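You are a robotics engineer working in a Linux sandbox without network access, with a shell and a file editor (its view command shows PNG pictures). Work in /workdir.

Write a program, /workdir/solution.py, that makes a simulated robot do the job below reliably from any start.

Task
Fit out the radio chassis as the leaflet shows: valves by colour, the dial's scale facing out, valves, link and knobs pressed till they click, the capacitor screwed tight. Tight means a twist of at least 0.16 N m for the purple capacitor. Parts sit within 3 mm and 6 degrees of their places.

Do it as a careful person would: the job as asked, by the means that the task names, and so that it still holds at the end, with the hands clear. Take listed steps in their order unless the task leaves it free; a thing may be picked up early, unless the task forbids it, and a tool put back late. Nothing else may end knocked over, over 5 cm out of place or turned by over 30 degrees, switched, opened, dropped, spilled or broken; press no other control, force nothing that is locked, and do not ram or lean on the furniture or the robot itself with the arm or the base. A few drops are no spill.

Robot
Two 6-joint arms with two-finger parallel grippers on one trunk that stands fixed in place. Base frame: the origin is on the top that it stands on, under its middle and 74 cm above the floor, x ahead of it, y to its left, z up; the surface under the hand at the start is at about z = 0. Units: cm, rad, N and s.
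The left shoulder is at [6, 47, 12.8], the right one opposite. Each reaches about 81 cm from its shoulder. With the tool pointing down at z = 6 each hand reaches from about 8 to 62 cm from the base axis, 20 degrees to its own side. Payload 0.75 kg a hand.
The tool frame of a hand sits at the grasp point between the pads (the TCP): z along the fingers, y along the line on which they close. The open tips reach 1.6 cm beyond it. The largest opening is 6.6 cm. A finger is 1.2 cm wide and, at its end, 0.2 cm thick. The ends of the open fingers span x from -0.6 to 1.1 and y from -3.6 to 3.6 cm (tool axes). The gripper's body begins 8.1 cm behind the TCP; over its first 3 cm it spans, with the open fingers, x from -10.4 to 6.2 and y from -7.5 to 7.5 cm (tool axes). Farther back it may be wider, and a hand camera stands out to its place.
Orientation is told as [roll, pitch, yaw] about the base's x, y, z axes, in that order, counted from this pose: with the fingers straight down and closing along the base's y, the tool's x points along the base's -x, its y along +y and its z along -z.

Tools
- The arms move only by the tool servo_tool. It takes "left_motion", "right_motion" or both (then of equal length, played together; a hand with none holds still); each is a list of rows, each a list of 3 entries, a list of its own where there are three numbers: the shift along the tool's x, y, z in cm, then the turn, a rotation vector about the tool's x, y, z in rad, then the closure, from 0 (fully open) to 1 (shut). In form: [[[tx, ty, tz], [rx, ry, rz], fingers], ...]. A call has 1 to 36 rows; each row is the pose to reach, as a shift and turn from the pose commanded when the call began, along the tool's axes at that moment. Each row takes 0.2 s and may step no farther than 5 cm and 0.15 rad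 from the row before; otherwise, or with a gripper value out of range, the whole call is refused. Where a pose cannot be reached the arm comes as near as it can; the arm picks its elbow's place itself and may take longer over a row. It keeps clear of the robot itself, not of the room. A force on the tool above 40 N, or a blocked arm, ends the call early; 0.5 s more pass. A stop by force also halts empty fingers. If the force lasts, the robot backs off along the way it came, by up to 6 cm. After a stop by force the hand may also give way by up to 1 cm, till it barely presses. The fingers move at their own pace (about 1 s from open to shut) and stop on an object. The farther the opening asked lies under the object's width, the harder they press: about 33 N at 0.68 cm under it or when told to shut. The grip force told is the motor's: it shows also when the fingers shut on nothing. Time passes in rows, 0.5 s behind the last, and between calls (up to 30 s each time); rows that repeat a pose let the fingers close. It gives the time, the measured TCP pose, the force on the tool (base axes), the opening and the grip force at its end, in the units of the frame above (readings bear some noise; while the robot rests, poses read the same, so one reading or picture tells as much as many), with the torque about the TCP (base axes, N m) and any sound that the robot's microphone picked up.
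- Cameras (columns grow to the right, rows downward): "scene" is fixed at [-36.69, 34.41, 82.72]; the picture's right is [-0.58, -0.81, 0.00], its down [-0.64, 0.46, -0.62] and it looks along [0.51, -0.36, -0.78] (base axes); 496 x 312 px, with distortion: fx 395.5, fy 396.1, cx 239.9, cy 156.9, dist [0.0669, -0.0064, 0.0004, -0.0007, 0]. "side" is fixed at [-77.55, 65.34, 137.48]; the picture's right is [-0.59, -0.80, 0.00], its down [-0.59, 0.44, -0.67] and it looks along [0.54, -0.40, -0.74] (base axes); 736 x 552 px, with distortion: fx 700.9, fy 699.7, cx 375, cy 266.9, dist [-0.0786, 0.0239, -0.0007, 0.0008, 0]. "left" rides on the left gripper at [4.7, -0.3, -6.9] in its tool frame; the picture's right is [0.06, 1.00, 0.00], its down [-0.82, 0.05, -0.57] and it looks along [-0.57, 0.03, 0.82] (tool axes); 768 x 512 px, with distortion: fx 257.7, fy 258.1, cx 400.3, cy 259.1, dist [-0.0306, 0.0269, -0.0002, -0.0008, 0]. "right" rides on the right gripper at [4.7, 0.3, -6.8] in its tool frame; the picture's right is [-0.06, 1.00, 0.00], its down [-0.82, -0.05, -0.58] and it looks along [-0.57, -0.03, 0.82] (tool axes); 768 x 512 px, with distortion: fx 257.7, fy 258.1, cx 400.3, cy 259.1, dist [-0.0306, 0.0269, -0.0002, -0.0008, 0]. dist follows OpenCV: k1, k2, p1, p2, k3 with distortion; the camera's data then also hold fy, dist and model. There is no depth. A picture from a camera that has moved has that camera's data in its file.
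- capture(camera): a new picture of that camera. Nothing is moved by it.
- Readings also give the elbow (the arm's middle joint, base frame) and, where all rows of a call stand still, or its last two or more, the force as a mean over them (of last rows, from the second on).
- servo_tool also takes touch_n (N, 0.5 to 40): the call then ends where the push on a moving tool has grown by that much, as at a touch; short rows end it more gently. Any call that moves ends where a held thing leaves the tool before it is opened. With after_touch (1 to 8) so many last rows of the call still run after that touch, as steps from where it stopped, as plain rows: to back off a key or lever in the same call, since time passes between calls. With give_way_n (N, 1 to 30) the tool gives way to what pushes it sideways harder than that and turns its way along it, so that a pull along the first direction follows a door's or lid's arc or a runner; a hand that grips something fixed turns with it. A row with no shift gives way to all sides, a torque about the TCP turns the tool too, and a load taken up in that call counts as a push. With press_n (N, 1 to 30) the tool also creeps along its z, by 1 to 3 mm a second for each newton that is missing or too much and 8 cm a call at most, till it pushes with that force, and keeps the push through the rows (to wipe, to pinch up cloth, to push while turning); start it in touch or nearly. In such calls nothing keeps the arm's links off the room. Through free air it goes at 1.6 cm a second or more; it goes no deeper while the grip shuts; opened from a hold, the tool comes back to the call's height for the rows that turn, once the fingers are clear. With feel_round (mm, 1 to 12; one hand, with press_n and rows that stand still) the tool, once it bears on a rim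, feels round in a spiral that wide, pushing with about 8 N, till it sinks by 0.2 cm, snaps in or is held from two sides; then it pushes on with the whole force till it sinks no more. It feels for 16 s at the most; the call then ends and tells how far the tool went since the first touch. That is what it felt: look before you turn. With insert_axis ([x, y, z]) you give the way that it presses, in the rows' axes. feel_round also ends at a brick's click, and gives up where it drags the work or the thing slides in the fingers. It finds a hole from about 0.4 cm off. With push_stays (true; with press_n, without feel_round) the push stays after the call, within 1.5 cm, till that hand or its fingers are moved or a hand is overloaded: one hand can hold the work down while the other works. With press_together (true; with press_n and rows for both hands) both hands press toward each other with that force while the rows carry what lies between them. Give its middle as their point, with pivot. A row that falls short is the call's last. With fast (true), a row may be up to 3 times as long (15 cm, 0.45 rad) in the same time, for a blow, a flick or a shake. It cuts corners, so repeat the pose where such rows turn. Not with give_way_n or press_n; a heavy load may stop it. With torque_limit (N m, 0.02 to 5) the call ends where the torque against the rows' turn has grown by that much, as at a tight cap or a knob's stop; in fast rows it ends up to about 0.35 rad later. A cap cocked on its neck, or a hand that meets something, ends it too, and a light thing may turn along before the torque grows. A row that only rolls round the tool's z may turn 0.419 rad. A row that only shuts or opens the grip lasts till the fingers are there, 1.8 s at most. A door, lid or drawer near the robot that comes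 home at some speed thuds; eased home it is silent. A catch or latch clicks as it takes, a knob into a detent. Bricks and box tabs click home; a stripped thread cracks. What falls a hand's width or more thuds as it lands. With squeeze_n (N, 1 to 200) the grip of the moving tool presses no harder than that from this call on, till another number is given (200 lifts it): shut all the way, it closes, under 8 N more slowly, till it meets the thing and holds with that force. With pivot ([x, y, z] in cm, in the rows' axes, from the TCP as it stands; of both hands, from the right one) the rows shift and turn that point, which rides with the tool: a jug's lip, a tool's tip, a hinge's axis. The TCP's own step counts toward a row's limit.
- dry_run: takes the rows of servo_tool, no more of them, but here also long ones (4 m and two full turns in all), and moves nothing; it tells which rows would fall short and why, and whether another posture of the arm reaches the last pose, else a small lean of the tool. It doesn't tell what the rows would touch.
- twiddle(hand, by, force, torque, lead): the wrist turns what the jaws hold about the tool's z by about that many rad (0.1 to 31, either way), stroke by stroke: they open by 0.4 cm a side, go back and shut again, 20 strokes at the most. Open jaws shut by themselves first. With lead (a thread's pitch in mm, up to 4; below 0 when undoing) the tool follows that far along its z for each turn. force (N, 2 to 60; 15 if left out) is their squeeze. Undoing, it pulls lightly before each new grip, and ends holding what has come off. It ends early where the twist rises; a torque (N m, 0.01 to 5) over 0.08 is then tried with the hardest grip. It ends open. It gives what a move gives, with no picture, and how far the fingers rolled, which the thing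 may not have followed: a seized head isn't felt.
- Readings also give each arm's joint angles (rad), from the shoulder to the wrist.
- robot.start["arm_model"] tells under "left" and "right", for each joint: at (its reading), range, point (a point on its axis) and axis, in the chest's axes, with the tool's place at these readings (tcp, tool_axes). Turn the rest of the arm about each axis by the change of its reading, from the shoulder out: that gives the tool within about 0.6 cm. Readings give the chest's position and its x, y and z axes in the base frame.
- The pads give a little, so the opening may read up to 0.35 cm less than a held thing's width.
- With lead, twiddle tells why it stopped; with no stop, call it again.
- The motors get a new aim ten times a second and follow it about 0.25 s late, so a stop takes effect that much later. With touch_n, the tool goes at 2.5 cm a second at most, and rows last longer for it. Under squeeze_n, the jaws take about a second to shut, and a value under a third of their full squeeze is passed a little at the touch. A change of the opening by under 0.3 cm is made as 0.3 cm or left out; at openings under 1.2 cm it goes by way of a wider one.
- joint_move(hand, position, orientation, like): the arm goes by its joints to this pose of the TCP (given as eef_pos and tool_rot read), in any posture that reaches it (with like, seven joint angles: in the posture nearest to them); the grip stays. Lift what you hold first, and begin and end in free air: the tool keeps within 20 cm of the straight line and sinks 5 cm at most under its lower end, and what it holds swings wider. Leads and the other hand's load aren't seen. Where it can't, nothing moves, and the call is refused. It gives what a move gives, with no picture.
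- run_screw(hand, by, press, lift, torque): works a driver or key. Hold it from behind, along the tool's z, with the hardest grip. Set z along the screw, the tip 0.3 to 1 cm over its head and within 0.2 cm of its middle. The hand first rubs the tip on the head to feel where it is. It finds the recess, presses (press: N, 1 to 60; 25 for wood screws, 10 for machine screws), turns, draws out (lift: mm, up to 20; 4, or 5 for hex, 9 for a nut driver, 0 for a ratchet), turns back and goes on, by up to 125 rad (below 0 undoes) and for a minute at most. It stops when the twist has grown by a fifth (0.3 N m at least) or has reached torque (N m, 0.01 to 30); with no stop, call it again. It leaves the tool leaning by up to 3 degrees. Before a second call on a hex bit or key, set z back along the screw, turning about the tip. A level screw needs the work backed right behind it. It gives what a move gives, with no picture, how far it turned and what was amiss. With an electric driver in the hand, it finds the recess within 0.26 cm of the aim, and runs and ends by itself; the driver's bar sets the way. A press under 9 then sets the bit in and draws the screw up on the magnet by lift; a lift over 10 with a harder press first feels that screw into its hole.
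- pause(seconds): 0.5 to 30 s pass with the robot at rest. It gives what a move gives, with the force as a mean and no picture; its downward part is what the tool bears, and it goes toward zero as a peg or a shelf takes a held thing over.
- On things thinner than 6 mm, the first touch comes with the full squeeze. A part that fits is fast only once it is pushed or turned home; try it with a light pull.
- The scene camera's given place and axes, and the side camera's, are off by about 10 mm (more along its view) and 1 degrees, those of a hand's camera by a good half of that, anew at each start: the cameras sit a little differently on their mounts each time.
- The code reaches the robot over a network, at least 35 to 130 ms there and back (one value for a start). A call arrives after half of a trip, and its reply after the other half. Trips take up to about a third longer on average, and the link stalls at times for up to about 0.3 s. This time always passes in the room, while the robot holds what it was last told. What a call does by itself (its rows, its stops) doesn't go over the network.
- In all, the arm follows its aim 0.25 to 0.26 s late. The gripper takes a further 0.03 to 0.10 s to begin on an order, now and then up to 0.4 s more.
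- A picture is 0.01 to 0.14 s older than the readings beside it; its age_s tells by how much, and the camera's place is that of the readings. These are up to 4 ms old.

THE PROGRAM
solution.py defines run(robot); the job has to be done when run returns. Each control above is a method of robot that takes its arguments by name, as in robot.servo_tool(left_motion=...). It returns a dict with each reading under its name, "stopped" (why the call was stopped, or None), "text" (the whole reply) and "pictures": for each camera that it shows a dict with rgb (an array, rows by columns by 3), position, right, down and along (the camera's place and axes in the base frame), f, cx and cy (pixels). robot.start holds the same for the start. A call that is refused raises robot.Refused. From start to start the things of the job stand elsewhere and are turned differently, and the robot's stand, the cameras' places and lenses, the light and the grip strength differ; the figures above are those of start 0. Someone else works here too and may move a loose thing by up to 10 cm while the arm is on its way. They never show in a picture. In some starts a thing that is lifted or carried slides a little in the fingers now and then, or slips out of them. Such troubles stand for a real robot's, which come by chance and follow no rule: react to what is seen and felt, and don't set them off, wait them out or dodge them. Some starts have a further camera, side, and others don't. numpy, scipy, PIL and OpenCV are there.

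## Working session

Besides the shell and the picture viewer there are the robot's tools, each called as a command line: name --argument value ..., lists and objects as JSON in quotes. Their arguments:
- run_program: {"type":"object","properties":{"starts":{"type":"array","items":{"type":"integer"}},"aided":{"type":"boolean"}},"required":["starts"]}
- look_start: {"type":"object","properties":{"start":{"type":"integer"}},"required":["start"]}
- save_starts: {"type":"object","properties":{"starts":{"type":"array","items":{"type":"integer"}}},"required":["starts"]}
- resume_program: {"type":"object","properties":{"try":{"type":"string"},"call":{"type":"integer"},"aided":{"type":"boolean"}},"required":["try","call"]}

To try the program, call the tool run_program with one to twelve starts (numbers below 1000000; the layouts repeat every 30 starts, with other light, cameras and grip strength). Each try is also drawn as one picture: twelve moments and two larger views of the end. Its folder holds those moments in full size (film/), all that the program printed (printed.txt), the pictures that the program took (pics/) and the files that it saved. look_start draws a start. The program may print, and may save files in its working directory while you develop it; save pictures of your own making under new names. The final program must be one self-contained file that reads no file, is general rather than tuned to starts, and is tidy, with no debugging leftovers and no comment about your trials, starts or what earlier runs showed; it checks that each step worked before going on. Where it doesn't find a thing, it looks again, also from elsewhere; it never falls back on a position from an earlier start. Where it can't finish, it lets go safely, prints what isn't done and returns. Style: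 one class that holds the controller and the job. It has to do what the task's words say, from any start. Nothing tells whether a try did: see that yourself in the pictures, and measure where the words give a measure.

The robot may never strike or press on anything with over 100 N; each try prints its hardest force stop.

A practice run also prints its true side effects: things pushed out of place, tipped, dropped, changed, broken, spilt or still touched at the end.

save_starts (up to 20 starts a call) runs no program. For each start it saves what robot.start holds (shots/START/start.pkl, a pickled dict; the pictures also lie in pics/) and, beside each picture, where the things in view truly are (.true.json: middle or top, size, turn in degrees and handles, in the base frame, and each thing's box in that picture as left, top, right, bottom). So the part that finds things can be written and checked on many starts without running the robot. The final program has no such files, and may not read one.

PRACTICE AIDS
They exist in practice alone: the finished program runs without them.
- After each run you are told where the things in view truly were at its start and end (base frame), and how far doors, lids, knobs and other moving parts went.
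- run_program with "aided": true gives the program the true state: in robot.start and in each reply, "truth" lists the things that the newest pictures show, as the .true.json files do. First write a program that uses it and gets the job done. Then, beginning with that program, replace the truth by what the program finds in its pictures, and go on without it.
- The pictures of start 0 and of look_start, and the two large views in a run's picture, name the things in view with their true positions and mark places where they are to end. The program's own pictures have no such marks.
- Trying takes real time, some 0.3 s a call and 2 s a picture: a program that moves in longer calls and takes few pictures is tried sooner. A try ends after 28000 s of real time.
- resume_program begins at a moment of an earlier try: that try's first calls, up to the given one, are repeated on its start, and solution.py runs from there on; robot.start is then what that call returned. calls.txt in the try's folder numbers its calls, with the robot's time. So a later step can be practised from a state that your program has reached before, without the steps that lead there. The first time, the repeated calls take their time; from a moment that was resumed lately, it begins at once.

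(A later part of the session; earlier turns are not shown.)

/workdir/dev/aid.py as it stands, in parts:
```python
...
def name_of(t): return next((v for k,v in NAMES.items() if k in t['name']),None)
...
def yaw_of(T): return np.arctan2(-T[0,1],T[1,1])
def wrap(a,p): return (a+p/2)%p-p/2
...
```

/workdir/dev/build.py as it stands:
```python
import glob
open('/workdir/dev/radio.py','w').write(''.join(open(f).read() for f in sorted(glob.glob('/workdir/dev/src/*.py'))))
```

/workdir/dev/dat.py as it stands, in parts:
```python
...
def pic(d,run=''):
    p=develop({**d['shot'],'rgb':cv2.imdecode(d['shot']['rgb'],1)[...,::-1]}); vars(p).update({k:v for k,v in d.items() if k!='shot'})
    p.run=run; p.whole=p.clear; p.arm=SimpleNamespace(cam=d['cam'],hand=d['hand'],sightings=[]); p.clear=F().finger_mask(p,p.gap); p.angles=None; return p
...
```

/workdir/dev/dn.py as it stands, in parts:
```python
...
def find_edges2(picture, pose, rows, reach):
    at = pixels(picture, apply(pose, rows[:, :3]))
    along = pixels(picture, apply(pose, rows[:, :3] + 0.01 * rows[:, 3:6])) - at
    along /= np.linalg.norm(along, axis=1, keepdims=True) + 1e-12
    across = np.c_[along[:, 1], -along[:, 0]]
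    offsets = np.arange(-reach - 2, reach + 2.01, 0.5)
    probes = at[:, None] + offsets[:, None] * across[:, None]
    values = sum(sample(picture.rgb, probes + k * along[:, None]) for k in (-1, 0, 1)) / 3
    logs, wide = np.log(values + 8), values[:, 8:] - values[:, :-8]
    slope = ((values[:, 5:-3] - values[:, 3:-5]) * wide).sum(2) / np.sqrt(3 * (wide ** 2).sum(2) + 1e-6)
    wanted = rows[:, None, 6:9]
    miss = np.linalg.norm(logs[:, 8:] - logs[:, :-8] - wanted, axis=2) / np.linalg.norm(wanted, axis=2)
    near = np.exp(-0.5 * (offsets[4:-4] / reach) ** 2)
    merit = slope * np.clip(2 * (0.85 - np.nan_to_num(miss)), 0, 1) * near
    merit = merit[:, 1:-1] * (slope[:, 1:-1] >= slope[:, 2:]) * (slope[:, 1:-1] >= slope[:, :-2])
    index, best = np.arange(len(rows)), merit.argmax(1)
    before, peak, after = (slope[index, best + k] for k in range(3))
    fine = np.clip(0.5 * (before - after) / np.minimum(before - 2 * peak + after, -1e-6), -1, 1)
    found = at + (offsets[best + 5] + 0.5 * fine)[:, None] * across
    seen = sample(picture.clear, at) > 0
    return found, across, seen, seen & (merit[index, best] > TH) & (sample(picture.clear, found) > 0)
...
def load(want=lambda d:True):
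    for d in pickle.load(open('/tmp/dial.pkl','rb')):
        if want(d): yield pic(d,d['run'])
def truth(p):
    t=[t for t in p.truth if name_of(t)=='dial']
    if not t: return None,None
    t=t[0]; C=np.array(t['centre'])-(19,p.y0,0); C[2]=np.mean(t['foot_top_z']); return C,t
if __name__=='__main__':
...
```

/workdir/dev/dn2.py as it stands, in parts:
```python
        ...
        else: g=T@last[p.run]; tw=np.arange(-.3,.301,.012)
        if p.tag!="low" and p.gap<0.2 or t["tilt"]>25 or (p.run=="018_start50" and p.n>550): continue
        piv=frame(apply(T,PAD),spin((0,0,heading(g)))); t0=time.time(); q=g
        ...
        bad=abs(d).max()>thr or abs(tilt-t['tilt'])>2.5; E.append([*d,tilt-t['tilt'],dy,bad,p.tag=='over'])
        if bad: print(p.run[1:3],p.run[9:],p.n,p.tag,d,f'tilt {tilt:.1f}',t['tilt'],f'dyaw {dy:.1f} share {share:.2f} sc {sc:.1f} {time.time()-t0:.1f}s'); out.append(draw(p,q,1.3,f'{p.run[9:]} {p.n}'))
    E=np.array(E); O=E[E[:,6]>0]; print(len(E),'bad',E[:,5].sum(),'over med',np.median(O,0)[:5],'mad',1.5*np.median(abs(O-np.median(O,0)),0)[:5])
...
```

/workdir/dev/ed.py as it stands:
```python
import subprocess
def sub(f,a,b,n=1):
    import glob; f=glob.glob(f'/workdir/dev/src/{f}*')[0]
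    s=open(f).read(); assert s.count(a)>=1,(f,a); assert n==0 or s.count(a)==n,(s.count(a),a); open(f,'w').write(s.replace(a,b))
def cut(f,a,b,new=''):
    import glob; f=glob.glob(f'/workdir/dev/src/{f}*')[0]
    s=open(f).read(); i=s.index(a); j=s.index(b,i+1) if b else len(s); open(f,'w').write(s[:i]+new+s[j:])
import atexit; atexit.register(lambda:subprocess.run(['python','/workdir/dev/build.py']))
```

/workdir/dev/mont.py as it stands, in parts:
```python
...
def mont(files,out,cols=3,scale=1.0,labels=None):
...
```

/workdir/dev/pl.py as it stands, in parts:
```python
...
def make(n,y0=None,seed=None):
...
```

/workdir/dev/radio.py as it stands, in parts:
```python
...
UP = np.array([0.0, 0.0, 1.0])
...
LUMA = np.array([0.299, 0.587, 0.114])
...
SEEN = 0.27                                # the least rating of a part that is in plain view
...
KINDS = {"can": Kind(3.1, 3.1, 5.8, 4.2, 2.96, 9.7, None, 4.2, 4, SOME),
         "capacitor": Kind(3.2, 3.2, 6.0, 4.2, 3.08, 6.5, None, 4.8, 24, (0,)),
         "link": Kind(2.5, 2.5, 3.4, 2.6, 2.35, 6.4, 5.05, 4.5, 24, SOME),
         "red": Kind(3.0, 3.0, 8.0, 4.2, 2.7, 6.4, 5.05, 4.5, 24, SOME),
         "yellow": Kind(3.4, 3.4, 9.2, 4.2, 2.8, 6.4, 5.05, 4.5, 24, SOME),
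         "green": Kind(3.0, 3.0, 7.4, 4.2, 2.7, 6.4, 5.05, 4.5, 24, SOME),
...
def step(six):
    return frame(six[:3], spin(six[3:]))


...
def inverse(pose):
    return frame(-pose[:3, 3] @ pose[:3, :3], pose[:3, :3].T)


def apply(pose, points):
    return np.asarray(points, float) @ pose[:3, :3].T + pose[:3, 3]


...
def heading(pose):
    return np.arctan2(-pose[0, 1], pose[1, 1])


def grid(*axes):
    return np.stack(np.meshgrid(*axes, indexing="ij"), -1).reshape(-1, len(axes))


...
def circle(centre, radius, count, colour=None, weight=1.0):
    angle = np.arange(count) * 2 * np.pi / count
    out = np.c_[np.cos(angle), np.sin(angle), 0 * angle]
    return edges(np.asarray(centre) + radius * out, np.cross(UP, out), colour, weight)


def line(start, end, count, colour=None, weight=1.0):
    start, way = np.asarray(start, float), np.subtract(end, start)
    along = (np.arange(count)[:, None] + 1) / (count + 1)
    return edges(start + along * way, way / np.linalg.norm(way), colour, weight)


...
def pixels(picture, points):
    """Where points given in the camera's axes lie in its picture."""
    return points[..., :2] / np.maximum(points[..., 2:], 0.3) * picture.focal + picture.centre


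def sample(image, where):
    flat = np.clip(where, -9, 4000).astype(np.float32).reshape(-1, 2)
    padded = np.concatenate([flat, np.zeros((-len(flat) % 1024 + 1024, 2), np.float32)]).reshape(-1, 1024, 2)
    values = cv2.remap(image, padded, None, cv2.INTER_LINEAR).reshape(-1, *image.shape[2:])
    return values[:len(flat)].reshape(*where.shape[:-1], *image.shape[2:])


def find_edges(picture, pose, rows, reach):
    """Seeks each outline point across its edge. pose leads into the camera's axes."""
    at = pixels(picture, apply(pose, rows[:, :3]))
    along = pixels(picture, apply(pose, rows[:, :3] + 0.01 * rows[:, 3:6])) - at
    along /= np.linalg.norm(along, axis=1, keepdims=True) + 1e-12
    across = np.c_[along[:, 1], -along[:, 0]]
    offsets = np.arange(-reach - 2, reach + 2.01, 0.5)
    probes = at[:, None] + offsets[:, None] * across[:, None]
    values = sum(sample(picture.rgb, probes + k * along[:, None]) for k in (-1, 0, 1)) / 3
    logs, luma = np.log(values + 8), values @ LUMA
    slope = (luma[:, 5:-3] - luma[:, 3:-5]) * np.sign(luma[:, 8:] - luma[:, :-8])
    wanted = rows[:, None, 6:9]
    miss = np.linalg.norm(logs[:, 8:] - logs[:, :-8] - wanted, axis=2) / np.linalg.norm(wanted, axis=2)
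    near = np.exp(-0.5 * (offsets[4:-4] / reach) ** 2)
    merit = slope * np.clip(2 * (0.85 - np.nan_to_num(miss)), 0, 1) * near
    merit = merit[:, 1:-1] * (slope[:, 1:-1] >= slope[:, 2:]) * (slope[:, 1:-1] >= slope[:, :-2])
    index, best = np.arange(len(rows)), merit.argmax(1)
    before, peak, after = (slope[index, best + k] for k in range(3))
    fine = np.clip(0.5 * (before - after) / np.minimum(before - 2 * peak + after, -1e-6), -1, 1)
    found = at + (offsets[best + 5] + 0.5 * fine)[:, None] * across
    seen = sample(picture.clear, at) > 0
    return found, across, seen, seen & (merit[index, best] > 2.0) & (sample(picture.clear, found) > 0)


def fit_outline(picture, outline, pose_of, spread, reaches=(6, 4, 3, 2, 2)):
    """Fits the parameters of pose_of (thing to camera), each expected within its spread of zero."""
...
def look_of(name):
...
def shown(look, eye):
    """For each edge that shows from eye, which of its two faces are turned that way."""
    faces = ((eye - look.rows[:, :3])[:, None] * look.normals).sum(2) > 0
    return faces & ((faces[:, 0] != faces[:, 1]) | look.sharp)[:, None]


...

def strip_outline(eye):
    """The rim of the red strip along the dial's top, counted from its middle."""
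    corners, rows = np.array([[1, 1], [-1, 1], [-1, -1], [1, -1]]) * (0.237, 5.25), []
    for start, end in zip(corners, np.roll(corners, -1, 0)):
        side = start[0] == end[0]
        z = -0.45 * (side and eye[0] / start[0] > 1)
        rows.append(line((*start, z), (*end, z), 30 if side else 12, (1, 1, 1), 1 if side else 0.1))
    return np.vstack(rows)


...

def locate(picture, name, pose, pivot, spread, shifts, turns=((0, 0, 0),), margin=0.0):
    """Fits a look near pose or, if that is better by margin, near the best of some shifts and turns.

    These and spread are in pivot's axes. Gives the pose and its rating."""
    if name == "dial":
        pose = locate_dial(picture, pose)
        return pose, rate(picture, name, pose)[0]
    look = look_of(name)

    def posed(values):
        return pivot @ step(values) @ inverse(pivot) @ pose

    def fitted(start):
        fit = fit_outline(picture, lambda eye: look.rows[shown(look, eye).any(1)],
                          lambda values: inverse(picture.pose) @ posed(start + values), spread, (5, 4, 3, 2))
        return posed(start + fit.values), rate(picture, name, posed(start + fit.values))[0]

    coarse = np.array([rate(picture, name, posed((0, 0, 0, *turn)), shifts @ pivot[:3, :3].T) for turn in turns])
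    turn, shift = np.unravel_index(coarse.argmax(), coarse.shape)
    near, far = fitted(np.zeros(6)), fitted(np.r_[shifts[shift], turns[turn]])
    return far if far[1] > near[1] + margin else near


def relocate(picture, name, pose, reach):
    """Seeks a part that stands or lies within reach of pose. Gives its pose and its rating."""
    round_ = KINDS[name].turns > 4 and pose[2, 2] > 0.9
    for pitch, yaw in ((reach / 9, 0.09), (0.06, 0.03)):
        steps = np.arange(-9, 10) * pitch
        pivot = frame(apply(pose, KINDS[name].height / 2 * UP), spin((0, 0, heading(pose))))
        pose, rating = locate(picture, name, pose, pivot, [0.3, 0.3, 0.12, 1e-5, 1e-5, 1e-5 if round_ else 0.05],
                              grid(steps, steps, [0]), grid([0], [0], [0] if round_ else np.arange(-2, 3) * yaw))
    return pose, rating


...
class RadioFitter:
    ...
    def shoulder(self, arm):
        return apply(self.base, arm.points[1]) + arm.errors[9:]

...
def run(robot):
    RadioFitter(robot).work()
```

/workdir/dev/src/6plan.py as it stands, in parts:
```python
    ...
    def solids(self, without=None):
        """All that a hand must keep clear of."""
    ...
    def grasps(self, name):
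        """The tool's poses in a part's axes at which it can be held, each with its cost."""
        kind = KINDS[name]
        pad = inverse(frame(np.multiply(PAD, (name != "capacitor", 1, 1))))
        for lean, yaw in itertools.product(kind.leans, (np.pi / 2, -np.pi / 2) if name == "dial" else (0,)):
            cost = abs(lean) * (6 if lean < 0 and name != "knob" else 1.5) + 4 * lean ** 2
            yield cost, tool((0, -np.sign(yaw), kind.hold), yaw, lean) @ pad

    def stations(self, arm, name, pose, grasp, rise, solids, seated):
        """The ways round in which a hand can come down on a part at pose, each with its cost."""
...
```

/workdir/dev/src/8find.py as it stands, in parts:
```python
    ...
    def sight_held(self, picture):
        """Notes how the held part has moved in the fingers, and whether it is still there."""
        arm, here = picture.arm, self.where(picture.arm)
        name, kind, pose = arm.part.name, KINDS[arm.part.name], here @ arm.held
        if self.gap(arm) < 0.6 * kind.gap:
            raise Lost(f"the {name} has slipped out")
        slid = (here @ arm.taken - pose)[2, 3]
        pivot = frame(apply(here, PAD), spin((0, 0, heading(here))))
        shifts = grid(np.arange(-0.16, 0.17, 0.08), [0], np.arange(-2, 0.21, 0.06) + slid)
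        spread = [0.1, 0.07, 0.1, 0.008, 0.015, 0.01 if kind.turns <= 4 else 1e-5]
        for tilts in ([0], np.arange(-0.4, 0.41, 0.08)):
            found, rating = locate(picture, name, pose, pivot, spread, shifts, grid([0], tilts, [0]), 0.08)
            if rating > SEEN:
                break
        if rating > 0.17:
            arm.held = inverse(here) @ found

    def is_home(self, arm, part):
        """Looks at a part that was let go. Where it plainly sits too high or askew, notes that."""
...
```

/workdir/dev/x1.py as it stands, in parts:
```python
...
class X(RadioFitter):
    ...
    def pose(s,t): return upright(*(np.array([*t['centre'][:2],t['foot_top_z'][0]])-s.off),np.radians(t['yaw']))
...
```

View /tmp/m.png

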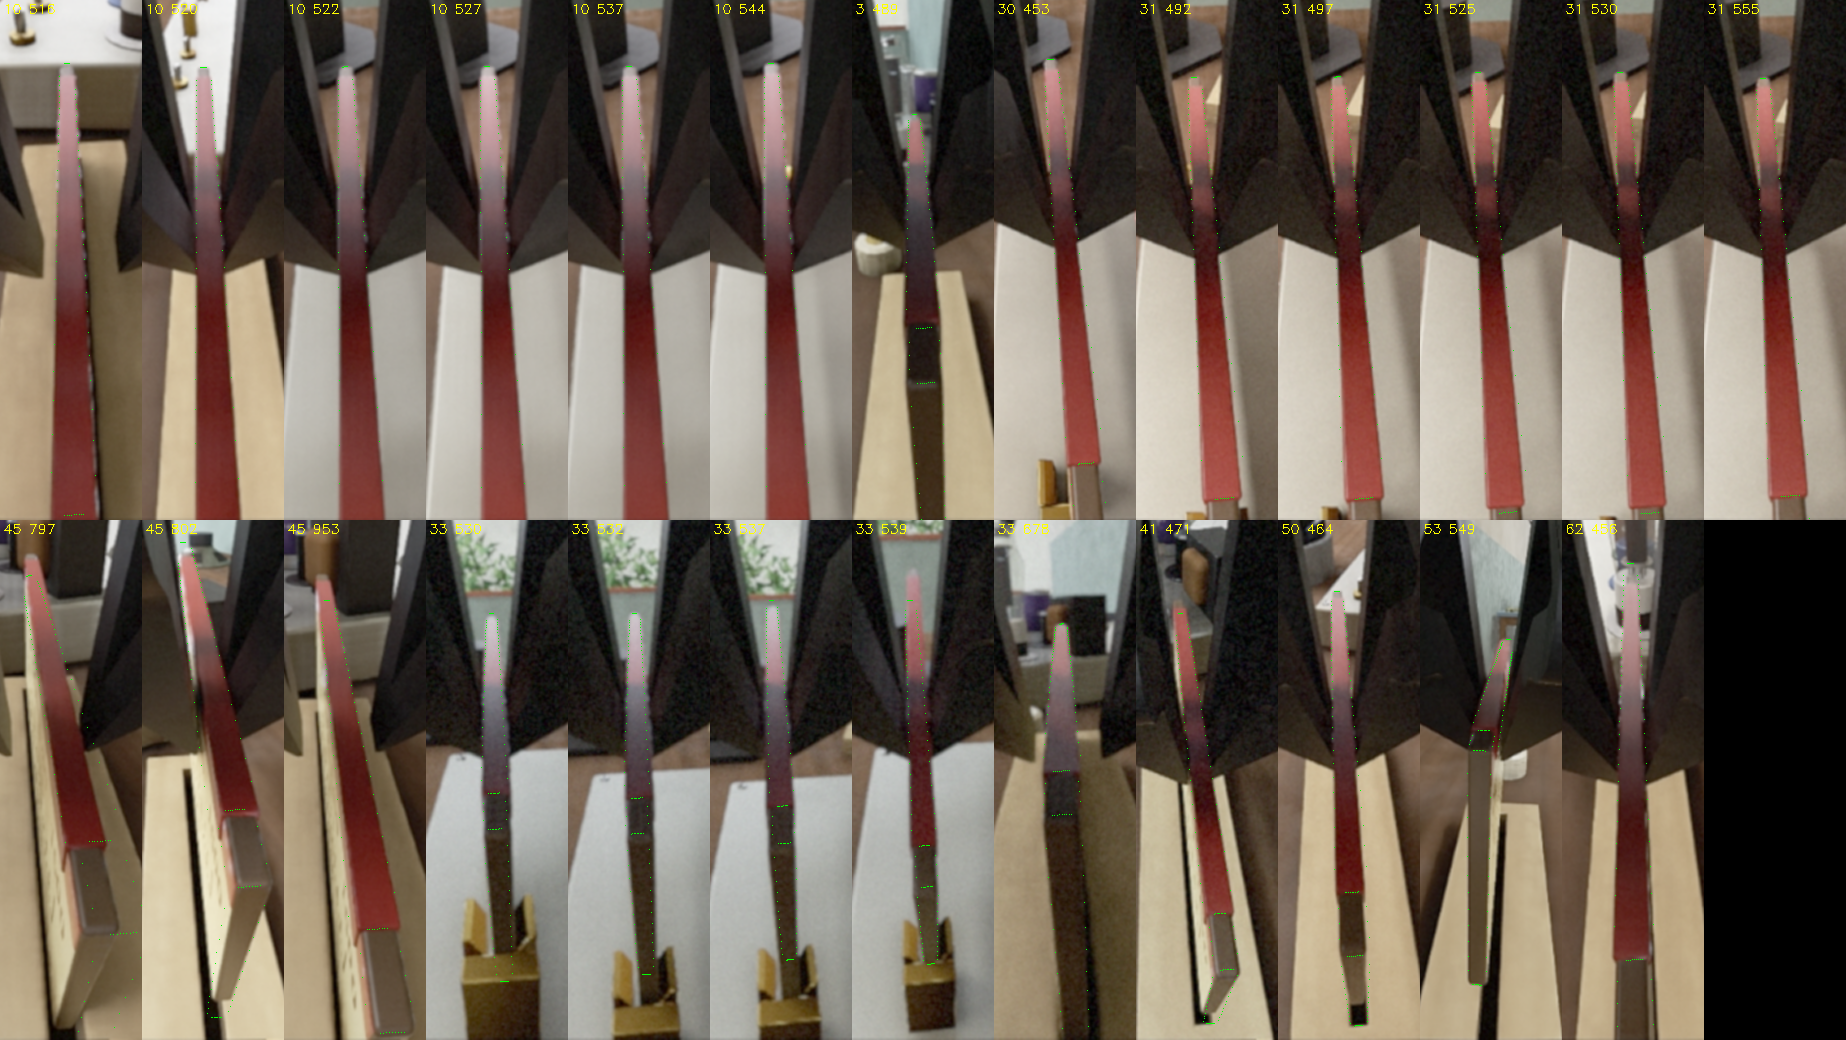

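```bash
cd /workdir/dev; cp -r src /tmp/src_018; python - <<'E'
from ed import *
cut('3w','def strip_outline','def locate(','''def dial_outline(eye, density=3):
    """The dial's edges as seen from above one end: its red strip, and the bare corner beyond it."""
    near, end = np.sign(eye[1]), int(abs(eye[1]) > 6)
    lines = [((-0.12, y, z), (0.12, y, z), 3) for y, z in ((-5.98, 5.5), (5.25, 5.53), (5.98, 5.5), (5.98, 0))[:3 + end]]
    for side in (1, -1):
        rim = 5.05 if eye[0] * side > 0.237 else 5.53
        lines += [((0.237 * side, -5.25, rim), (0.237 * side, 5.25, rim), 10),
                  ((0.19 * side, 5.25, 5.5), (0.19 * side, 5.98, 5.5), 1),
                  *end * [((0.19 * side, 5.98, 0), (0.19 * side, 5.98, 5.5), 4)]]
    return np.vstack([line(*np.multiply(ends, (1, near, 1)), count * density, None, 0.5 if count == 3 else 1)
                      for *ends, count in lines])


def dial_rater(picture):
    """Rates the dial seen edgewise: by crisp edges along its outline, and by red that ends where its strip does."""
    slope = np.sqrt(sum(cv2.Sobel(picture.logs, -1, *way, scale=1 / 8) ** 2 for way in ((1, 0), (0, 1))).sum(2))
    crisp = cv2.dilate(slope / (slope + SAT) - NEU, np.ones((3, 3))) * picture.whole
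    red = np.clip(picture.logs[..., 0] - picture.logs[..., 1], 0, 0.5) * picture.whole

    def rater(pose, shifts=np.zeros((1, 3))):
        into, moved = inverse(picture.pose) @ pose, (shifts @ picture.pose[:3, :3])[:, None]
        eye = inverse(into)[:3, 3]
        rows, top = dial_outline(eye, 1), grid([0], np.sign(eye[1]) * np.array([-4, 0, 3, 4.8, 5.15, 5.35, 5.8]), [5.5])
        gain = sample(crisp, pixels(picture, apply(into, rows[:, :3]) + moved)) @ np.where(rows[:, 3], CW, 1)
        return (gain + sample(red, pixels(picture, apply(into, top) + moved)) @ (2, 2, 2, 3, 3, -3, -3)) / 35
    return rater


SAT, NEU, CW, PRI = 0.06, 0.45, 0.67, 0.03


''')
cut('3w','def locate(','def relocate(','''def locate(picture, name, pose, pivot, spread, shifts, turns=((0, 0, 0),), margin=0.0):
    """Fits a look near pose or, if that is better by margin, near the best of some shifts and turns.

    These and spread are in pivot's axes. Gives the pose and its rating."""
    edgewise = name == "dial" and abs((inverse(pose) @ picture.pose)[0, 3]) < 3
    if edgewise:
        picture, margin = SimpleNamespace(**{**vars(picture), "clear": picture.whole}), margin / 4
    look, rater = look_of(name), dial_rater(picture) if edgewise else functools.partial(rate, picture, name)
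    outline = dial_outline if edgewise else lambda eye: look.rows[shown(look, eye).any(1)]

    def posed(values):
        return pivot @ step(values) @ inverse(pivot) @ pose

    def fitted(start):
        fit = fit_outline(picture, outline, lambda values: inverse(picture.pose) @ posed(start + values), spread,
                          (12, 8, 6, 4, 3, 2) if edgewise else (5, 4, 3, 2))
        return posed(start + fit.values), rater(posed(start + fit.values))[0]

    coarse = np.array([rater(posed((0, 0, 0, *turn)), shifts @ pivot[:3, :3].T) for turn in turns])
    coarse -= edgewise * PRI * (np.linalg.norm(shifts * (1, 1, 0.4), axis=1) + 2 * abs(np.array(turns)).sum(1, keepdims=True))
    turn, shift = np.unravel_index(coarse.argmax(), coarse.shape)
    near, far = fitted(np.zeros(6)), fitted(np.r_[shifts[shift], turns[turn]])
    return far if far[1] > near[1] + margin else near


''')
sub('3vis','''    logs, luma = np.log(values + 8), values @ LUMA
    slope = (luma[:, 5:-3] - luma[:, 3:-5]) * np.sign(luma[:, 8:] - luma[:, :-8])
''','''    logs, wide = np.log(values + 8), values[:, 8:] - values[:, :-8]
    slope = ((values[:, 5:-3] - values[:, 3:-5]) * wide).sum(2) / np.sqrt(3 * (wide ** 2).sum(2) + 1e-6)
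''')
cut('8find','        shifts = grid(np.arange(-0.16','        if rating > 0.17','''        shifts = grid(np.arange(-0.16, 0.17, 0.08), [0], np.arange(-2, 0.21, 0.06) + slid)
        spread, searches = [0.1, 0.07, 0.1, 0.008, 0.015, 0.01 if kind.turns <= 4 else 1e-5], ([0], np.arange(-5, 6) * 0.08)
        if name == "dial":
            shifts = grid(np.arange(-0.6, 0.61, 0.04), [0], np.arange(-1.5, 0.6, 0.07))
            spread, searches = [0.1, 0.15, 0.1, 0.006, 0.02, 0.03], [np.arange(-25, 26) * 0.012]
        for tilts in searches:
            found, rating = locate(picture, name, pose, pivot, spread, shifts, grid([0], tilts, [0]), 0.08)
            if rating > SEEN:
                break
''')
E
cat > dn3.py <<'E'
from dat import *
import os,time
for k,v in eval(os.environ.get('P','{}')).items(): setattr(radio,k,v)
def load(want=lambda d:True):
    for d in pickle.load(open('/tmp/dial.pkl','rb')):
        if want(d): yield pic(d,d['run'])
def draw(p,q,k=1.3,text=''):
    o=cv2.resize(np.ascontiguousarray((255*(np.clip(p.rgb,0,255)/255)**.6).astype(np.uint8)[...,::-1]),None,fx=k,fy=k,interpolation=cv2.INTER_CUBIC)
    S=inverse(p.pose)@q; U=pixels(p,apply(S,dial_outline(inverse(S)[:3,3])[:,:3]))
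    for u in U: cv2.circle(o,tuple(((u+.5)*k-.5).round().astype(int)),0,(0,255,0),-1)
    w=int(55*k); c=int(np.clip(np.median(U[:,0])*k,w,700*k)); o=np.ascontiguousarray(o[:int(400*k),c-w:c+w][::-1,::-1]); cv2.putText(o,text,(3,13),0,0.45,(0,255,255),1); return o
class G(F):
    def where(s,arm): return arm.T
    def gap(s,arm): return arm.g
    def snap(s,arm): return arm.p
    def refer(s,p): pass
s=G(); out=[]; last={}; R={}; thr=float(sys.argv[2])
for p in load(lambda d:any(d['run'].startswith(r) for r in sys.argv[1].split(','))):
    t=[t for t in p.truth if name_of(t)=='dial']
    if not t: continue
    t=t[0]; C=np.array(t['centre'])-(19,p.y0,0); C[2]=np.mean(t['foot_top_z'])
    a=p.arm; a.T=T=p.pose@inverse(p.cam); a.g=p.gap; a.p=p; x=''
    if t['tilt']>25 and p.tag!='home' or (p.run=="018_start50" and p.n>550): continue
    if p.tag in('held','over','slot'):
        if p.gap<.2: continue
        a.part=SimpleNamespace(name='dial'); a.held=a.taken=last[p.run]; s.sight_held(p); q=T@a.held; last[p.run]=a.held
    elif p.tag=='home': part=SimpleNamespace(name='dial',pose=p.guess); x=s.is_home(a,part); q=part.pose
    else:
        q,_=relocate(p,'dial',p.guess,1.2 if p.tag=='close' else .45); H=inverse(T)@q; H[1,3]=0; last[p.run]=H
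    r=dial_rater(p)(q)[0]; d=C-apply(q,2.75*UP); tilt=np.degrees(np.arccos(min(q[2,2],1))); dy=np.degrees(wrap(np.radians(t['yaw']+90)-yaw_of(q),np.pi))
    bad=abs(d).max()>thr or abs(tilt-t['tilt'])>2.9 or x is False or r<.27; R.setdefault(p.tag,[]).append([*d,tilt-t['tilt'],dy,r,bad])
    if bad and len(sys.argv)>3: print(p.run[1:3],p.run[9:],p.n,p.tag,d,f'tilt {tilt:.1f}',t['tilt'],f'dyaw {dy:.1f} r {r:.2f}',x); out.append(draw(p,q,1.3,f'{p.run[9:]} {p.n}'))
for k,v in R.items(): v=np.array(v); print(k,len(v),'bad',v[:,6].sum(),'med',np.median(v,0)[:6],'mad',1.5*np.median(abs(v-np.median(v,0)),0)[:6])
if out: mont(out[:26],'/tmp/m.png',13)
E
time python dn3.py 018,016 0.4 v
```

```text
16 42 432 close [ 0.04 -0.46 -0.1 ] tilt 0.0 0 dyaw 0.1 r 0.43 
16 44 447 close [ 0.49 -1.83 -0.14] tilt 0.0 0 dyaw 0.1 r 0.34 
16 45 516 close [-0.27 -1.26 -0.08] tilt 0.0 0 dyaw -0.6 r 0.40 
16 45 667 close [-0.23 -1.1  -0.14] tilt 0.0 0 dyaw -0.3 r 0.39 
16 45 794 close [0.16 0.29 0.33] tilt 0.0 7 dyaw 0.5 r 0.45 
16 45 797 low [0.38 0.57 0.08] tilt 0.0 7 dyaw 2.2 r 0.37 
16 45 940 close [0.19 0.34 0.3 ] tilt 0.0 7 dyaw 0.9 r 0.49 
16 45 942 close [0.2  0.33 0.12] tilt 0.0 7 dyaw 0.7 r 0.45 
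16 45 944 close [ 0.05 -0.15  0.02] tilt 0.0 7 dyaw 0.5 r 0.37 
16 45 946 close [ 0.05 -0.18  0.06] tilt 0.0 7 dyaw 0.6 r 0.43 
16 45 953 low [ 0.3   0.43 -0.13] tilt 0.0 7 dyaw 0.5 r 0.40 
16 45 958 held [0.17 0.37 0.07] tilt 1.8 8 dyaw 1.1 r 0.46 
16 45 1057 home [ 0.28  1.1  -1.12] tilt 0.0 14 dyaw 1.9 r 0.41 False
16 47 466 over [-0.07 -0.06  0.8 ] tilt 0.2 2 dyaw 0.1 r 0.48 
16 47 473 slot [ 0.   -0.18  0.77] tilt 0.9 3 dyaw -0.2 r 0.50 
16 47 478 over [-0.1  -0.12  0.74] tilt 0.4 2 dyaw -0.2 r 0.52 
16 47 481 over [-0.11 -0.15  0.7 ] tilt 1.5 3 dyaw -0.0 r 0.44 
16 47 489 slot [-0.07 -0.17  1.01] tilt 1.4 3 dyaw 0.1 r 0.53 
18 33 514 held [ 0.37  0.44 -0.27] tilt 16.3 0 dyaw -0.6 r 0.45 
18 33 516 over [0.03 0.01 0.66] tilt 14.9 0 dyaw 0.0 r 0.42 
18 33 519 over [ 0.14 -0.19  0.6 ] tilt 15.5 8 dyaw -0.3 r 0.44 
18 33 530 slot [ 0.1  -0.46  0.14] tilt 14.5 12 dyaw -0.5 r 0.44 
18 33 539 over [0.09 0.13 0.53] tilt 13.8 19 dyaw -1.4 r 0.54 
18 33 672 close [0.41 0.41 0.24] tilt 0.0 7 dyaw -0.9 r 0.49 
18 33 709 home [-2.89 -0.65 -2.08] tilt 0.0 54 dyaw 5.7 r 0.36 False
18 41 471 held [-0.06  0.01 -0.44] tilt 0.7 0 dyaw -0.1 r 0.62 
18 53 549 held [ 0.46  0.02 -0.17] tilt 0.9 1 dyaw 0.7 r 0.57 
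close 30 bad 10.0 med [ 0.07 -0.04 -0.04  0.   -0.03  0.46] mad [0.1  0.2  0.08 0.08 0.55 0.07]
low 23 bad 2.0 med [ 0.1  -0.1  -0.12  0.   -0.26  0.48] mad [0.09 0.1  0.07 0.06 0.37 0.04]
held 27 bad 4.0 med [ 0.05 -0.04 -0.16  0.39 -0.12  0.48] mad [0.11 0.11 0.15 0.79 0.49 0.06]
over 135 bad 6.0 med [ 0.13  0.02 -0.08  0.16  0.41  0.49] mad [0.08 0.14 0.14 0.79 0.64 0.07]
slot 64 bad 3.0 med [ 0.15 -0.03 -0.07 -0.11  0.15  0.48] mad [0.09 0.16 0.14 0.73 0.57 0.07]
home 17 bad 2.0 med [ 0.   -0.1  -0.    0.    0.    0.46] mad [0.   0.   0.   0.   0.   0.11]
real	0m49.789s
user	0m46.732s
sys	0m2.591s
```

View /tmp/m.png

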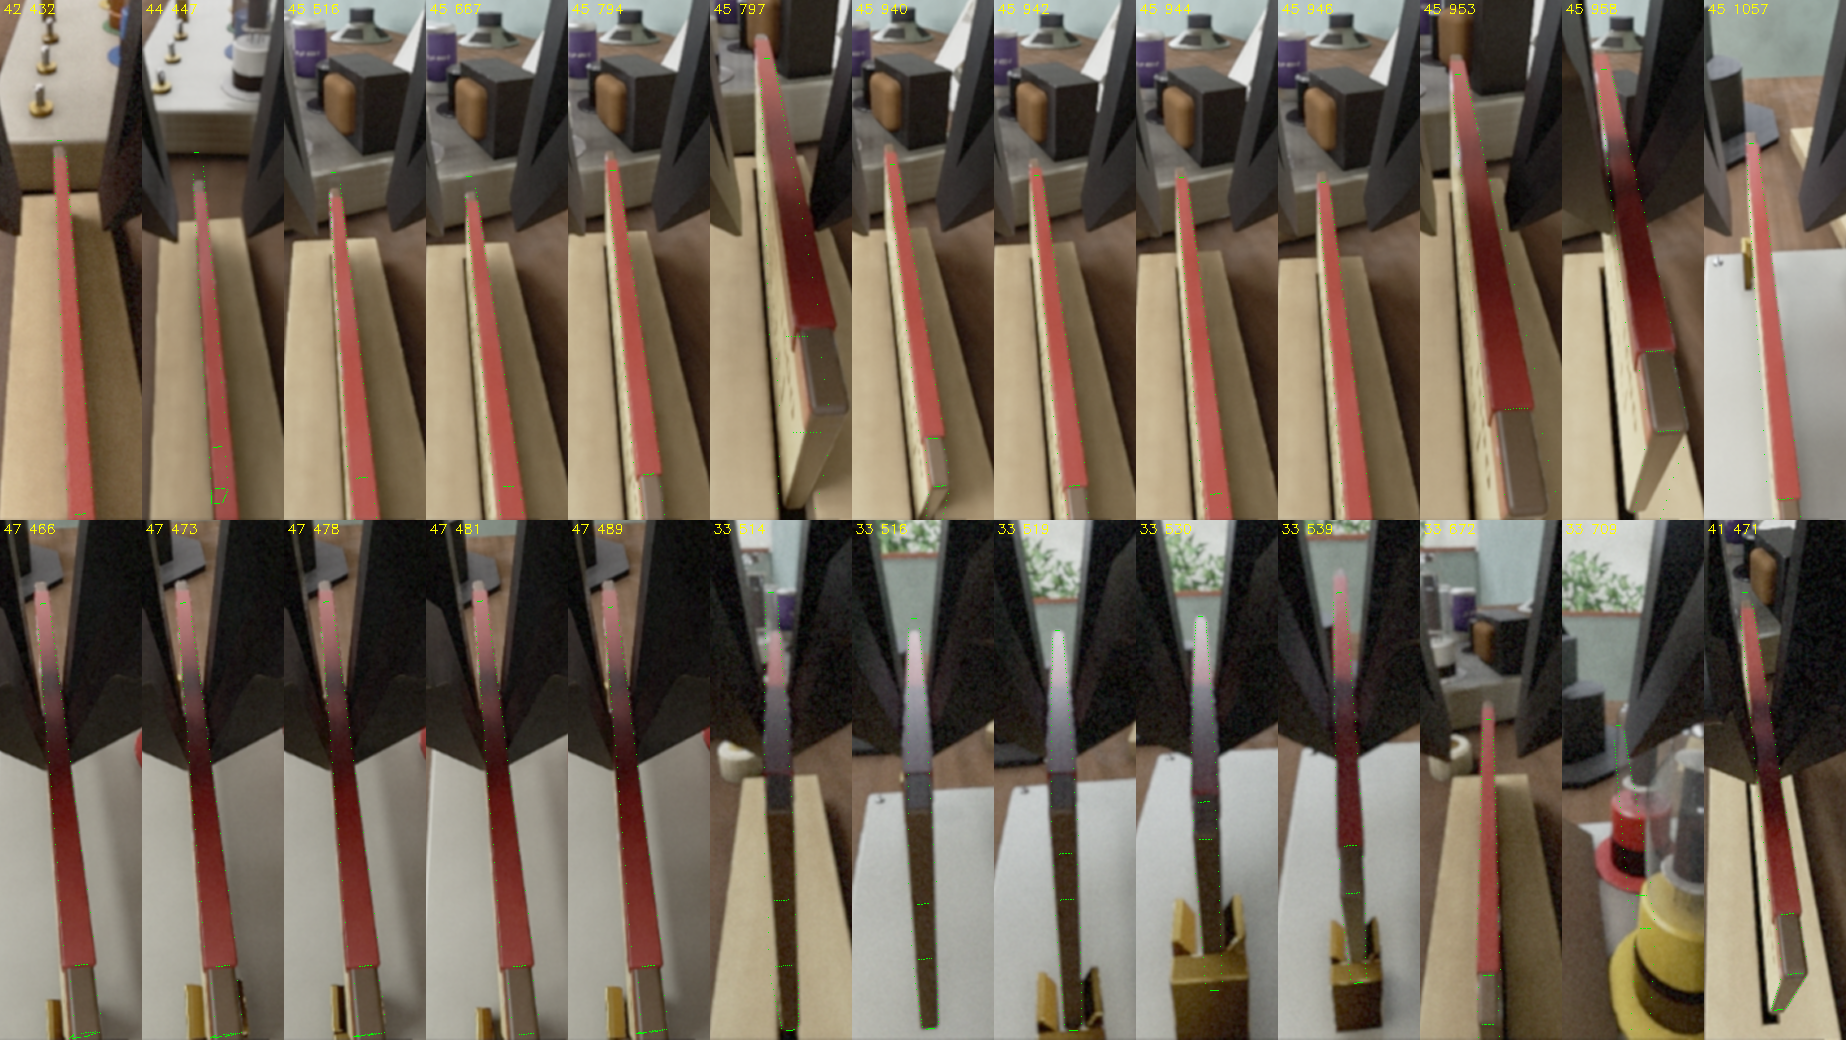

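```bash
cd /workdir; ls runs/018_start62 runs/018_start62/film | head -40; ls runs/018_start62/pics | head -5; cat start0/pics/000_scene.json; for s in 0 1 2 3 4 5 23; do python - <<E
import json; d=json.load(open('shots/$s/pics/000_scene.json')); print($s,d['position'],d['along'],d['f'])
E
done; sed -n '455,470p' runs/018_start62/calls.txt | cut -c1-100
```

```text
runs/018_start62:
calls.txt
data.pkl
film
film.png
pics
printed.txt
say.txt
solution.py
state.pkl

runs/018_start62/film:
00_0s.png
01_26s.png
02_56s.png
03_130s.png
04_170s.png
05_212s.png
06_262s.png
07_325s.png
08_405s.png
09_559s.png
10_699s.png
11_827s.png
000_left.json
000_left.png
000_right.json
000_right.png
000_scene.json
{"position": [-36.69, 34.41, 82.72], "right": [-0.5832, -0.8123, 0.0], "down": [-0.635, 0.4559, -0.6236], "along": [0.5066, -0.3637, -0.7817], "f": 395.5, "cx": 239.9, "cy": 156.9, "fy": 396.1, "dist": [0.0669, -0.0064, 0.0004, -0.0007, 0], "model": "radial", "age_s": 0.036}0 [-36.69, 34.41, 82.72] [0.5066, -0.3637, -0.7817] 395.5
1 [-25.45, -43.6, 92.1] [0.405, 0.4288, -0.8075] 307.2
2 [-31.8, -42.87, 80.89] [0.4744, 0.5061, -0.7203] 342.6
3 [-60.4, 92.18, 93.49] [0.5615, -0.593, -0.5771] 420.5
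4 [-49.93, -81.63, 101.6] [0.4495, 0.6077, -0.6547] 420.5
5 [-26.86, -52.32, 93.32] [0.3483, 0.5566, -0.7542] 335.9
23 [-37.17, 121.36, 139.7] [0.3042, -0.6473, -0.6989] 420.5
455 680.3 s servo_tool
456 680.3 s capture
457 686.3 s servo_tool
458 686.4 s capture
459 687.4 s servo_tool
460 688.2 s servo_tool
461 689.0 s servo_tool
462 689.8 s servo_tool
463 689.9 s capture
464 691.1 s servo_tool
465 692.3 s servo_tool
466 693.5 s servo_tool
467 694.3 s servo_tool
468 695.1 s servo_tool
469 698.8 s servo_tool
470 699.8 s servo_tool
```

```bash
cd /workdir/dev; cat > c59.py <<'E'
from pl import *
for n,y0 in ((29,5),(19,0),(27,0),(23,10)):
    s=make(n,y0); part=[p for p in s.parts if p.name=='capacitor'][0]; a=s.arms['right']
    print(n,part.pose[:3,3],'from shoulder',np.linalg.norm((part.pose[:3,3]-s.shoulder(a))[:2]), 'limits',a.limits.T if n==29 else '')
    for lean in (0,-.15,-.3,.15):
        KINDS['capacitor']=KINDS['capacitor']._replace(leans=(lean,))
        c,g=next(s.grasps('capacitor')); st=s.stations(a,'capacitor',part.pose,g,5,s.solids(part),False)
        print('  lean',lean,[(round(np.degrees(heading(x.pose@g))),round(x.cost,1)) for x in st]); 
        if st and lean==0: print('   ',st[0].angles)
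E
python c59.py
```

```text
29 [ -2.6 -43.5   0. ] from shoulder 13.439423350724539 limits [[-3.05 -1.82  0.03 -3.05 -1.83 -3.05]
 [ 3.05  1.22  3.11  3.05  2.2   3.05]]
  lean 0 [(-5, np.float64(0.9)), (85, np.float64(1.6)), (175, np.float64(3.7)), (-95, np.float64(2.1))]
    [ 0.68 -0.6   2.73  0.    1.01  0.77]
  lean -0.15 [(-20, np.float64(2.6)), (-5, np.float64(0.1)), (10, np.float64(3.2)), (25, np.float64(4.5)), (40, np.float64(2.5)), (55, np.float64(4.7)), (70, np.float64(2.8)), (85, np.float64(0.1)), (100, np.float64(3.4))]
  lean -0.3 [(-20, np.float64(0.2)), (-5, np.float64(0.1)), (10, np.float64(0.1)), (25, np.float64(0.0)), (40, np.float64(0.0)), (55, np.float64(0.0)), (70, np.float64(0.1)), (85, np.float64(0.1)), (100, np.float64(0.2))]
  lean 0.15 [(160, np.float64(2.7)), (175, np.float64(3.9)), (-95, np.float64(2.5)), (-80, np.float64(3.6))]
19 [  1.1 -42.8   0. ] from shoulder 14.69021783364699 limits 
  lean 0 [(14, np.float64(3.0)), (44, np.float64(2.5)), (59, np.float64(0.1)), (74, np.float64(1.3)), (89, np.float64(4.3)), (104, np.float64(2.0)), (119, np.float64(3.9)), (134, np.float64(2.9)), (149, np.float64(0.2)), (-121, np.float64(1.2)), (-106, np.float64(1.4)), (-91, np.float64(4.4)), (-76, np.float64(2.1)), (-61, np.float64(3.8)), (-46, np.float64(2.8)), (-31, np.float64(0.1)), (-16, np.float64(0.9))]
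    [ 0.29 -0.54  2.7  -0.    0.98  0.04]
  lean -0.15 [(14, np.float64(0.0)), (29, np.float64(0.0)), (44, np.float64(0.1)), (59, np.float64(0.1)), (74, np.float64(0.1)), (89, np.float64(1.5)), (104, np.float64(2.2)), (119, np.float64(4.1)), (149, np.float64(3.0)), (-121, np.float64(1.2)), (-76, np.float64(2.1)), (-61, np.float64(2.3)), (-46, np.float64(0.2)), (-31, np.float64(0.1)), (-16, np.float64(0.1)), (-1, np.float64(0.0))]
  lean -0.3 [(14, np.float64(0.0)), (29, np.float64(0.0)), (44, np.float64(0.1)), (59, np.float64(0.1)), (74, np.float64(0.2)), (89, np.float64(0.2)), (104, np.float64(2.0)), (119, np.float64(4.1)), (-76, np.float64(2.3)), (-61, np.float64(0.5)), (-46, np.float64(0.2)), (-31, np.float64(0.1)), (-16, np.float64(0.1)), (-1, np.float64(0.1))]
  lean 0.15 [(59, np.float64(0.8)), (104, np.float64(2.2)), (119, np.float64(2.4)), (134, np.float64(0.3)), (149, np.float64(0.3)), (-121, np.float64(0.7)), (-106, np.float64(0.3)), (-91, np.float64(1.6)), (-76, np.float64(2.3)), (-61, np.float64(4.1)), (-31, np.float64(2.9)), (-16, np.float64(4.6))]
27 [  1.3 -40.    0. ] from shoulder 15.916789877359065 limits 
  lean 0 [(24, np.float64(0.0)), (39, np.float64(0.0)), (54, np.float64(0.0)), (69, np.float64(0.1)), (84, np.float64(0.1)), (99, np.float64(0.1)), (114, np.float64(0.2)), (129, np.float64(0.2)), (144, np.float64(0.2)), (159, np.float64(0.2)), (-111, np.float64(0.2)), (-96, np.float64(0.2)), (-81, np.float64(0.2)), (-66, np.float64(0.2)), (-51, np.float64(0.1)), (-36, np.float64(0.1)), (-21, np.float64(0.1)), (-6, np.float64(0.1)), (9, np.float64(0.0))]
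    [ 0.46 -0.48  2.66 -0.    0.96  0.04]
  lean -0.15 [(24, np.float64(0.0)), (39, np.float64(0.0)), (54, np.float64(0.1)), (69, np.float64(0.1)), (84, np.float64(0.1)), (99, np.float64(0.2)), (114, np.float64(0.2)), (129, np.float64(0.2)), (144, np.float64(0.8)), (159, np.float64(0.3)), (-111, np.float64(0.3)), (-96, np.float64(0.7)), (-81, np.float64(0.4)), (-66, np.float64(0.2)), (-51, np.float64(0.2)), (-36, np.float64(0.2)), (-21, np.float64(0.1)), (-6, np.float64(0.1)), (9, np.float64(0.0))]
  lean -0.3 [(24, np.float64(0.0)), (39, np.float64(0.0)), (54, np.float64(0.1)), (69, np.float64(0.1)), (84, np.float64(0.2)), (99, np.float64(0.2)), (114, np.float64(0.3)), (129, np.float64(0.3)), (144, np.float64(3.1)), (159, np.float64(2.1)), (-111, np.float64(1.1)), (-96, np.float64(3.6)), (-81, np.float64(0.6)), (-66, np.float64(0.3)), (-51, np.float64(0.2)), (-36, np.float64(0.2)), (-21, np.float64(0.1)), (-6, np.float64(0.1)), (9, np.float64(0.1))]
  lean 0.15 [(24, np.float64(2.7)), (39, np.float64(4.4)), (54, np.float64(1.0)), (69, np.float64(0.2)), (84, np.float64(0.6)), (99, np.float64(0.4)), (114, np.float64(0.3)), (129, np.float64(0.3)), (144, np.float64(0.3)), (159, np.float64(0.3)), (174, np.float64(1.1)), (-126, np.float64(2.7)), (-111, np.float64(0.3)), (-96, np.float64(0.3)), (-81, np.float64(0.3)), (-66, np.float64(0.3)), (-51, np.float64(0.3)), (-36, np.float64(0.8)), (-21, np.float64(0.2)), (-6, np.float64(0.2)), (9, np.float64(4.0))]
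23 [ -3.4 -40.3   0. ] from shoulder 19.277626928644512 limits 
  lean 0 [(9, np.float64(0.1)), (24, np.float64(0.1)), (39, np.float64(0.0)), (54, np.float64(0.0)), (69, np.float64(0.0)), (84, np.float64(0.0)), (99, np.float64(0.1)), (114, np.float64(0.1)), (129, np.float64(0.1)), (144, np.float64(0.1)), (159, np.float64(0.2)), (174, np.float64(0.2)), (-171, np.float64(0.2)), (-156, np.float64(0.3)), (-141, np.float64(0.3)), (-96, np.float64(0.3)), (-81, np.float64(0.2)), (-66, np.float64(0.2)), (-51, np.float64(0.2)), (-36, np.float64(0.2)), (-21, np.float64(0.1)), (-6, np.float64(0.1))]
    [ 1.05 -0.35  2.57  0.    0.93  0.89]
  lean -0.15 [(9, np.float64(0.1)), (24, np.float64(0.1)), (39, np.float64(0.1)), (54, np.float64(0.0)), (69, np.float64(0.0)), (84, np.float64(0.1)), (99, np.float64(0.1)), (114, np.float64(0.1)), (129, np.float64(0.2)), (144, np.float64(0.2)), (159, np.float64(0.2)), (174, np.float64(0.3)), (-171, np.float64(0.3)), (-156, np.float64(0.3)), (-141, np.float64(1.4)), (-96, np.float64(0.6)), (-81, np.float64(0.3)), (-66, np.float64(0.3)), (-51, np.float64(0.3)), (-36, np.float64(0.2)), (-21, np.float64(0.2)), (-6, np.float64(0.2))]
  lean -0.3 [(9, np.float64(0.2)), (24, np.float64(0.1)), (39, np.float64(0.1)), (54, np.float64(0.0)), (69, np.float64(0.0)), (84, np.float64(0.1)), (99, np.float64(0.1)), (114, np.float64(0.2)), (129, np.float64(0.2)), (144, np.float64(0.3)), (159, np.float64(0.3)), (174, np.float64(0.3)), (-171, np.float64(0.4)), (-156, np.float64(0.4)), (-96, np.float64(4.8)), (-81, np.float64(0.4)), (-66, np.float64(0.4)), (-51, np.float64(0.3)), (-36, np.float64(0.3)), (-21, np.float64(0.3)), (-6, np.float64(0.2))]
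  lean 0.15 [(9, np.float64(0.2)), (24, np.float64(0.2)), (39, np.float64(0.1)), (54, np.float64(0.0)), (69, np.float64(0.0)), (84, np.float64(0.1)), (99, np.float64(0.2)), (114, np.float64(0.2)), (129, np.float64(0.2)), (144, np.float64(0.3)), (159, np.float64(0.3)), (174, np.float64(0.3)), (-171, np.float64(0.3)), (-156, np.float64(0.3)), (-96, np.float64(0.3)), (-81, np.float64(0.3)), (-66, np.float64(0.3)), (-51, np.float64(0.3)), (-36, np.float64(0.3)), (-21, np.float64(0.3)), (-6, np.float64(0.2))]
```

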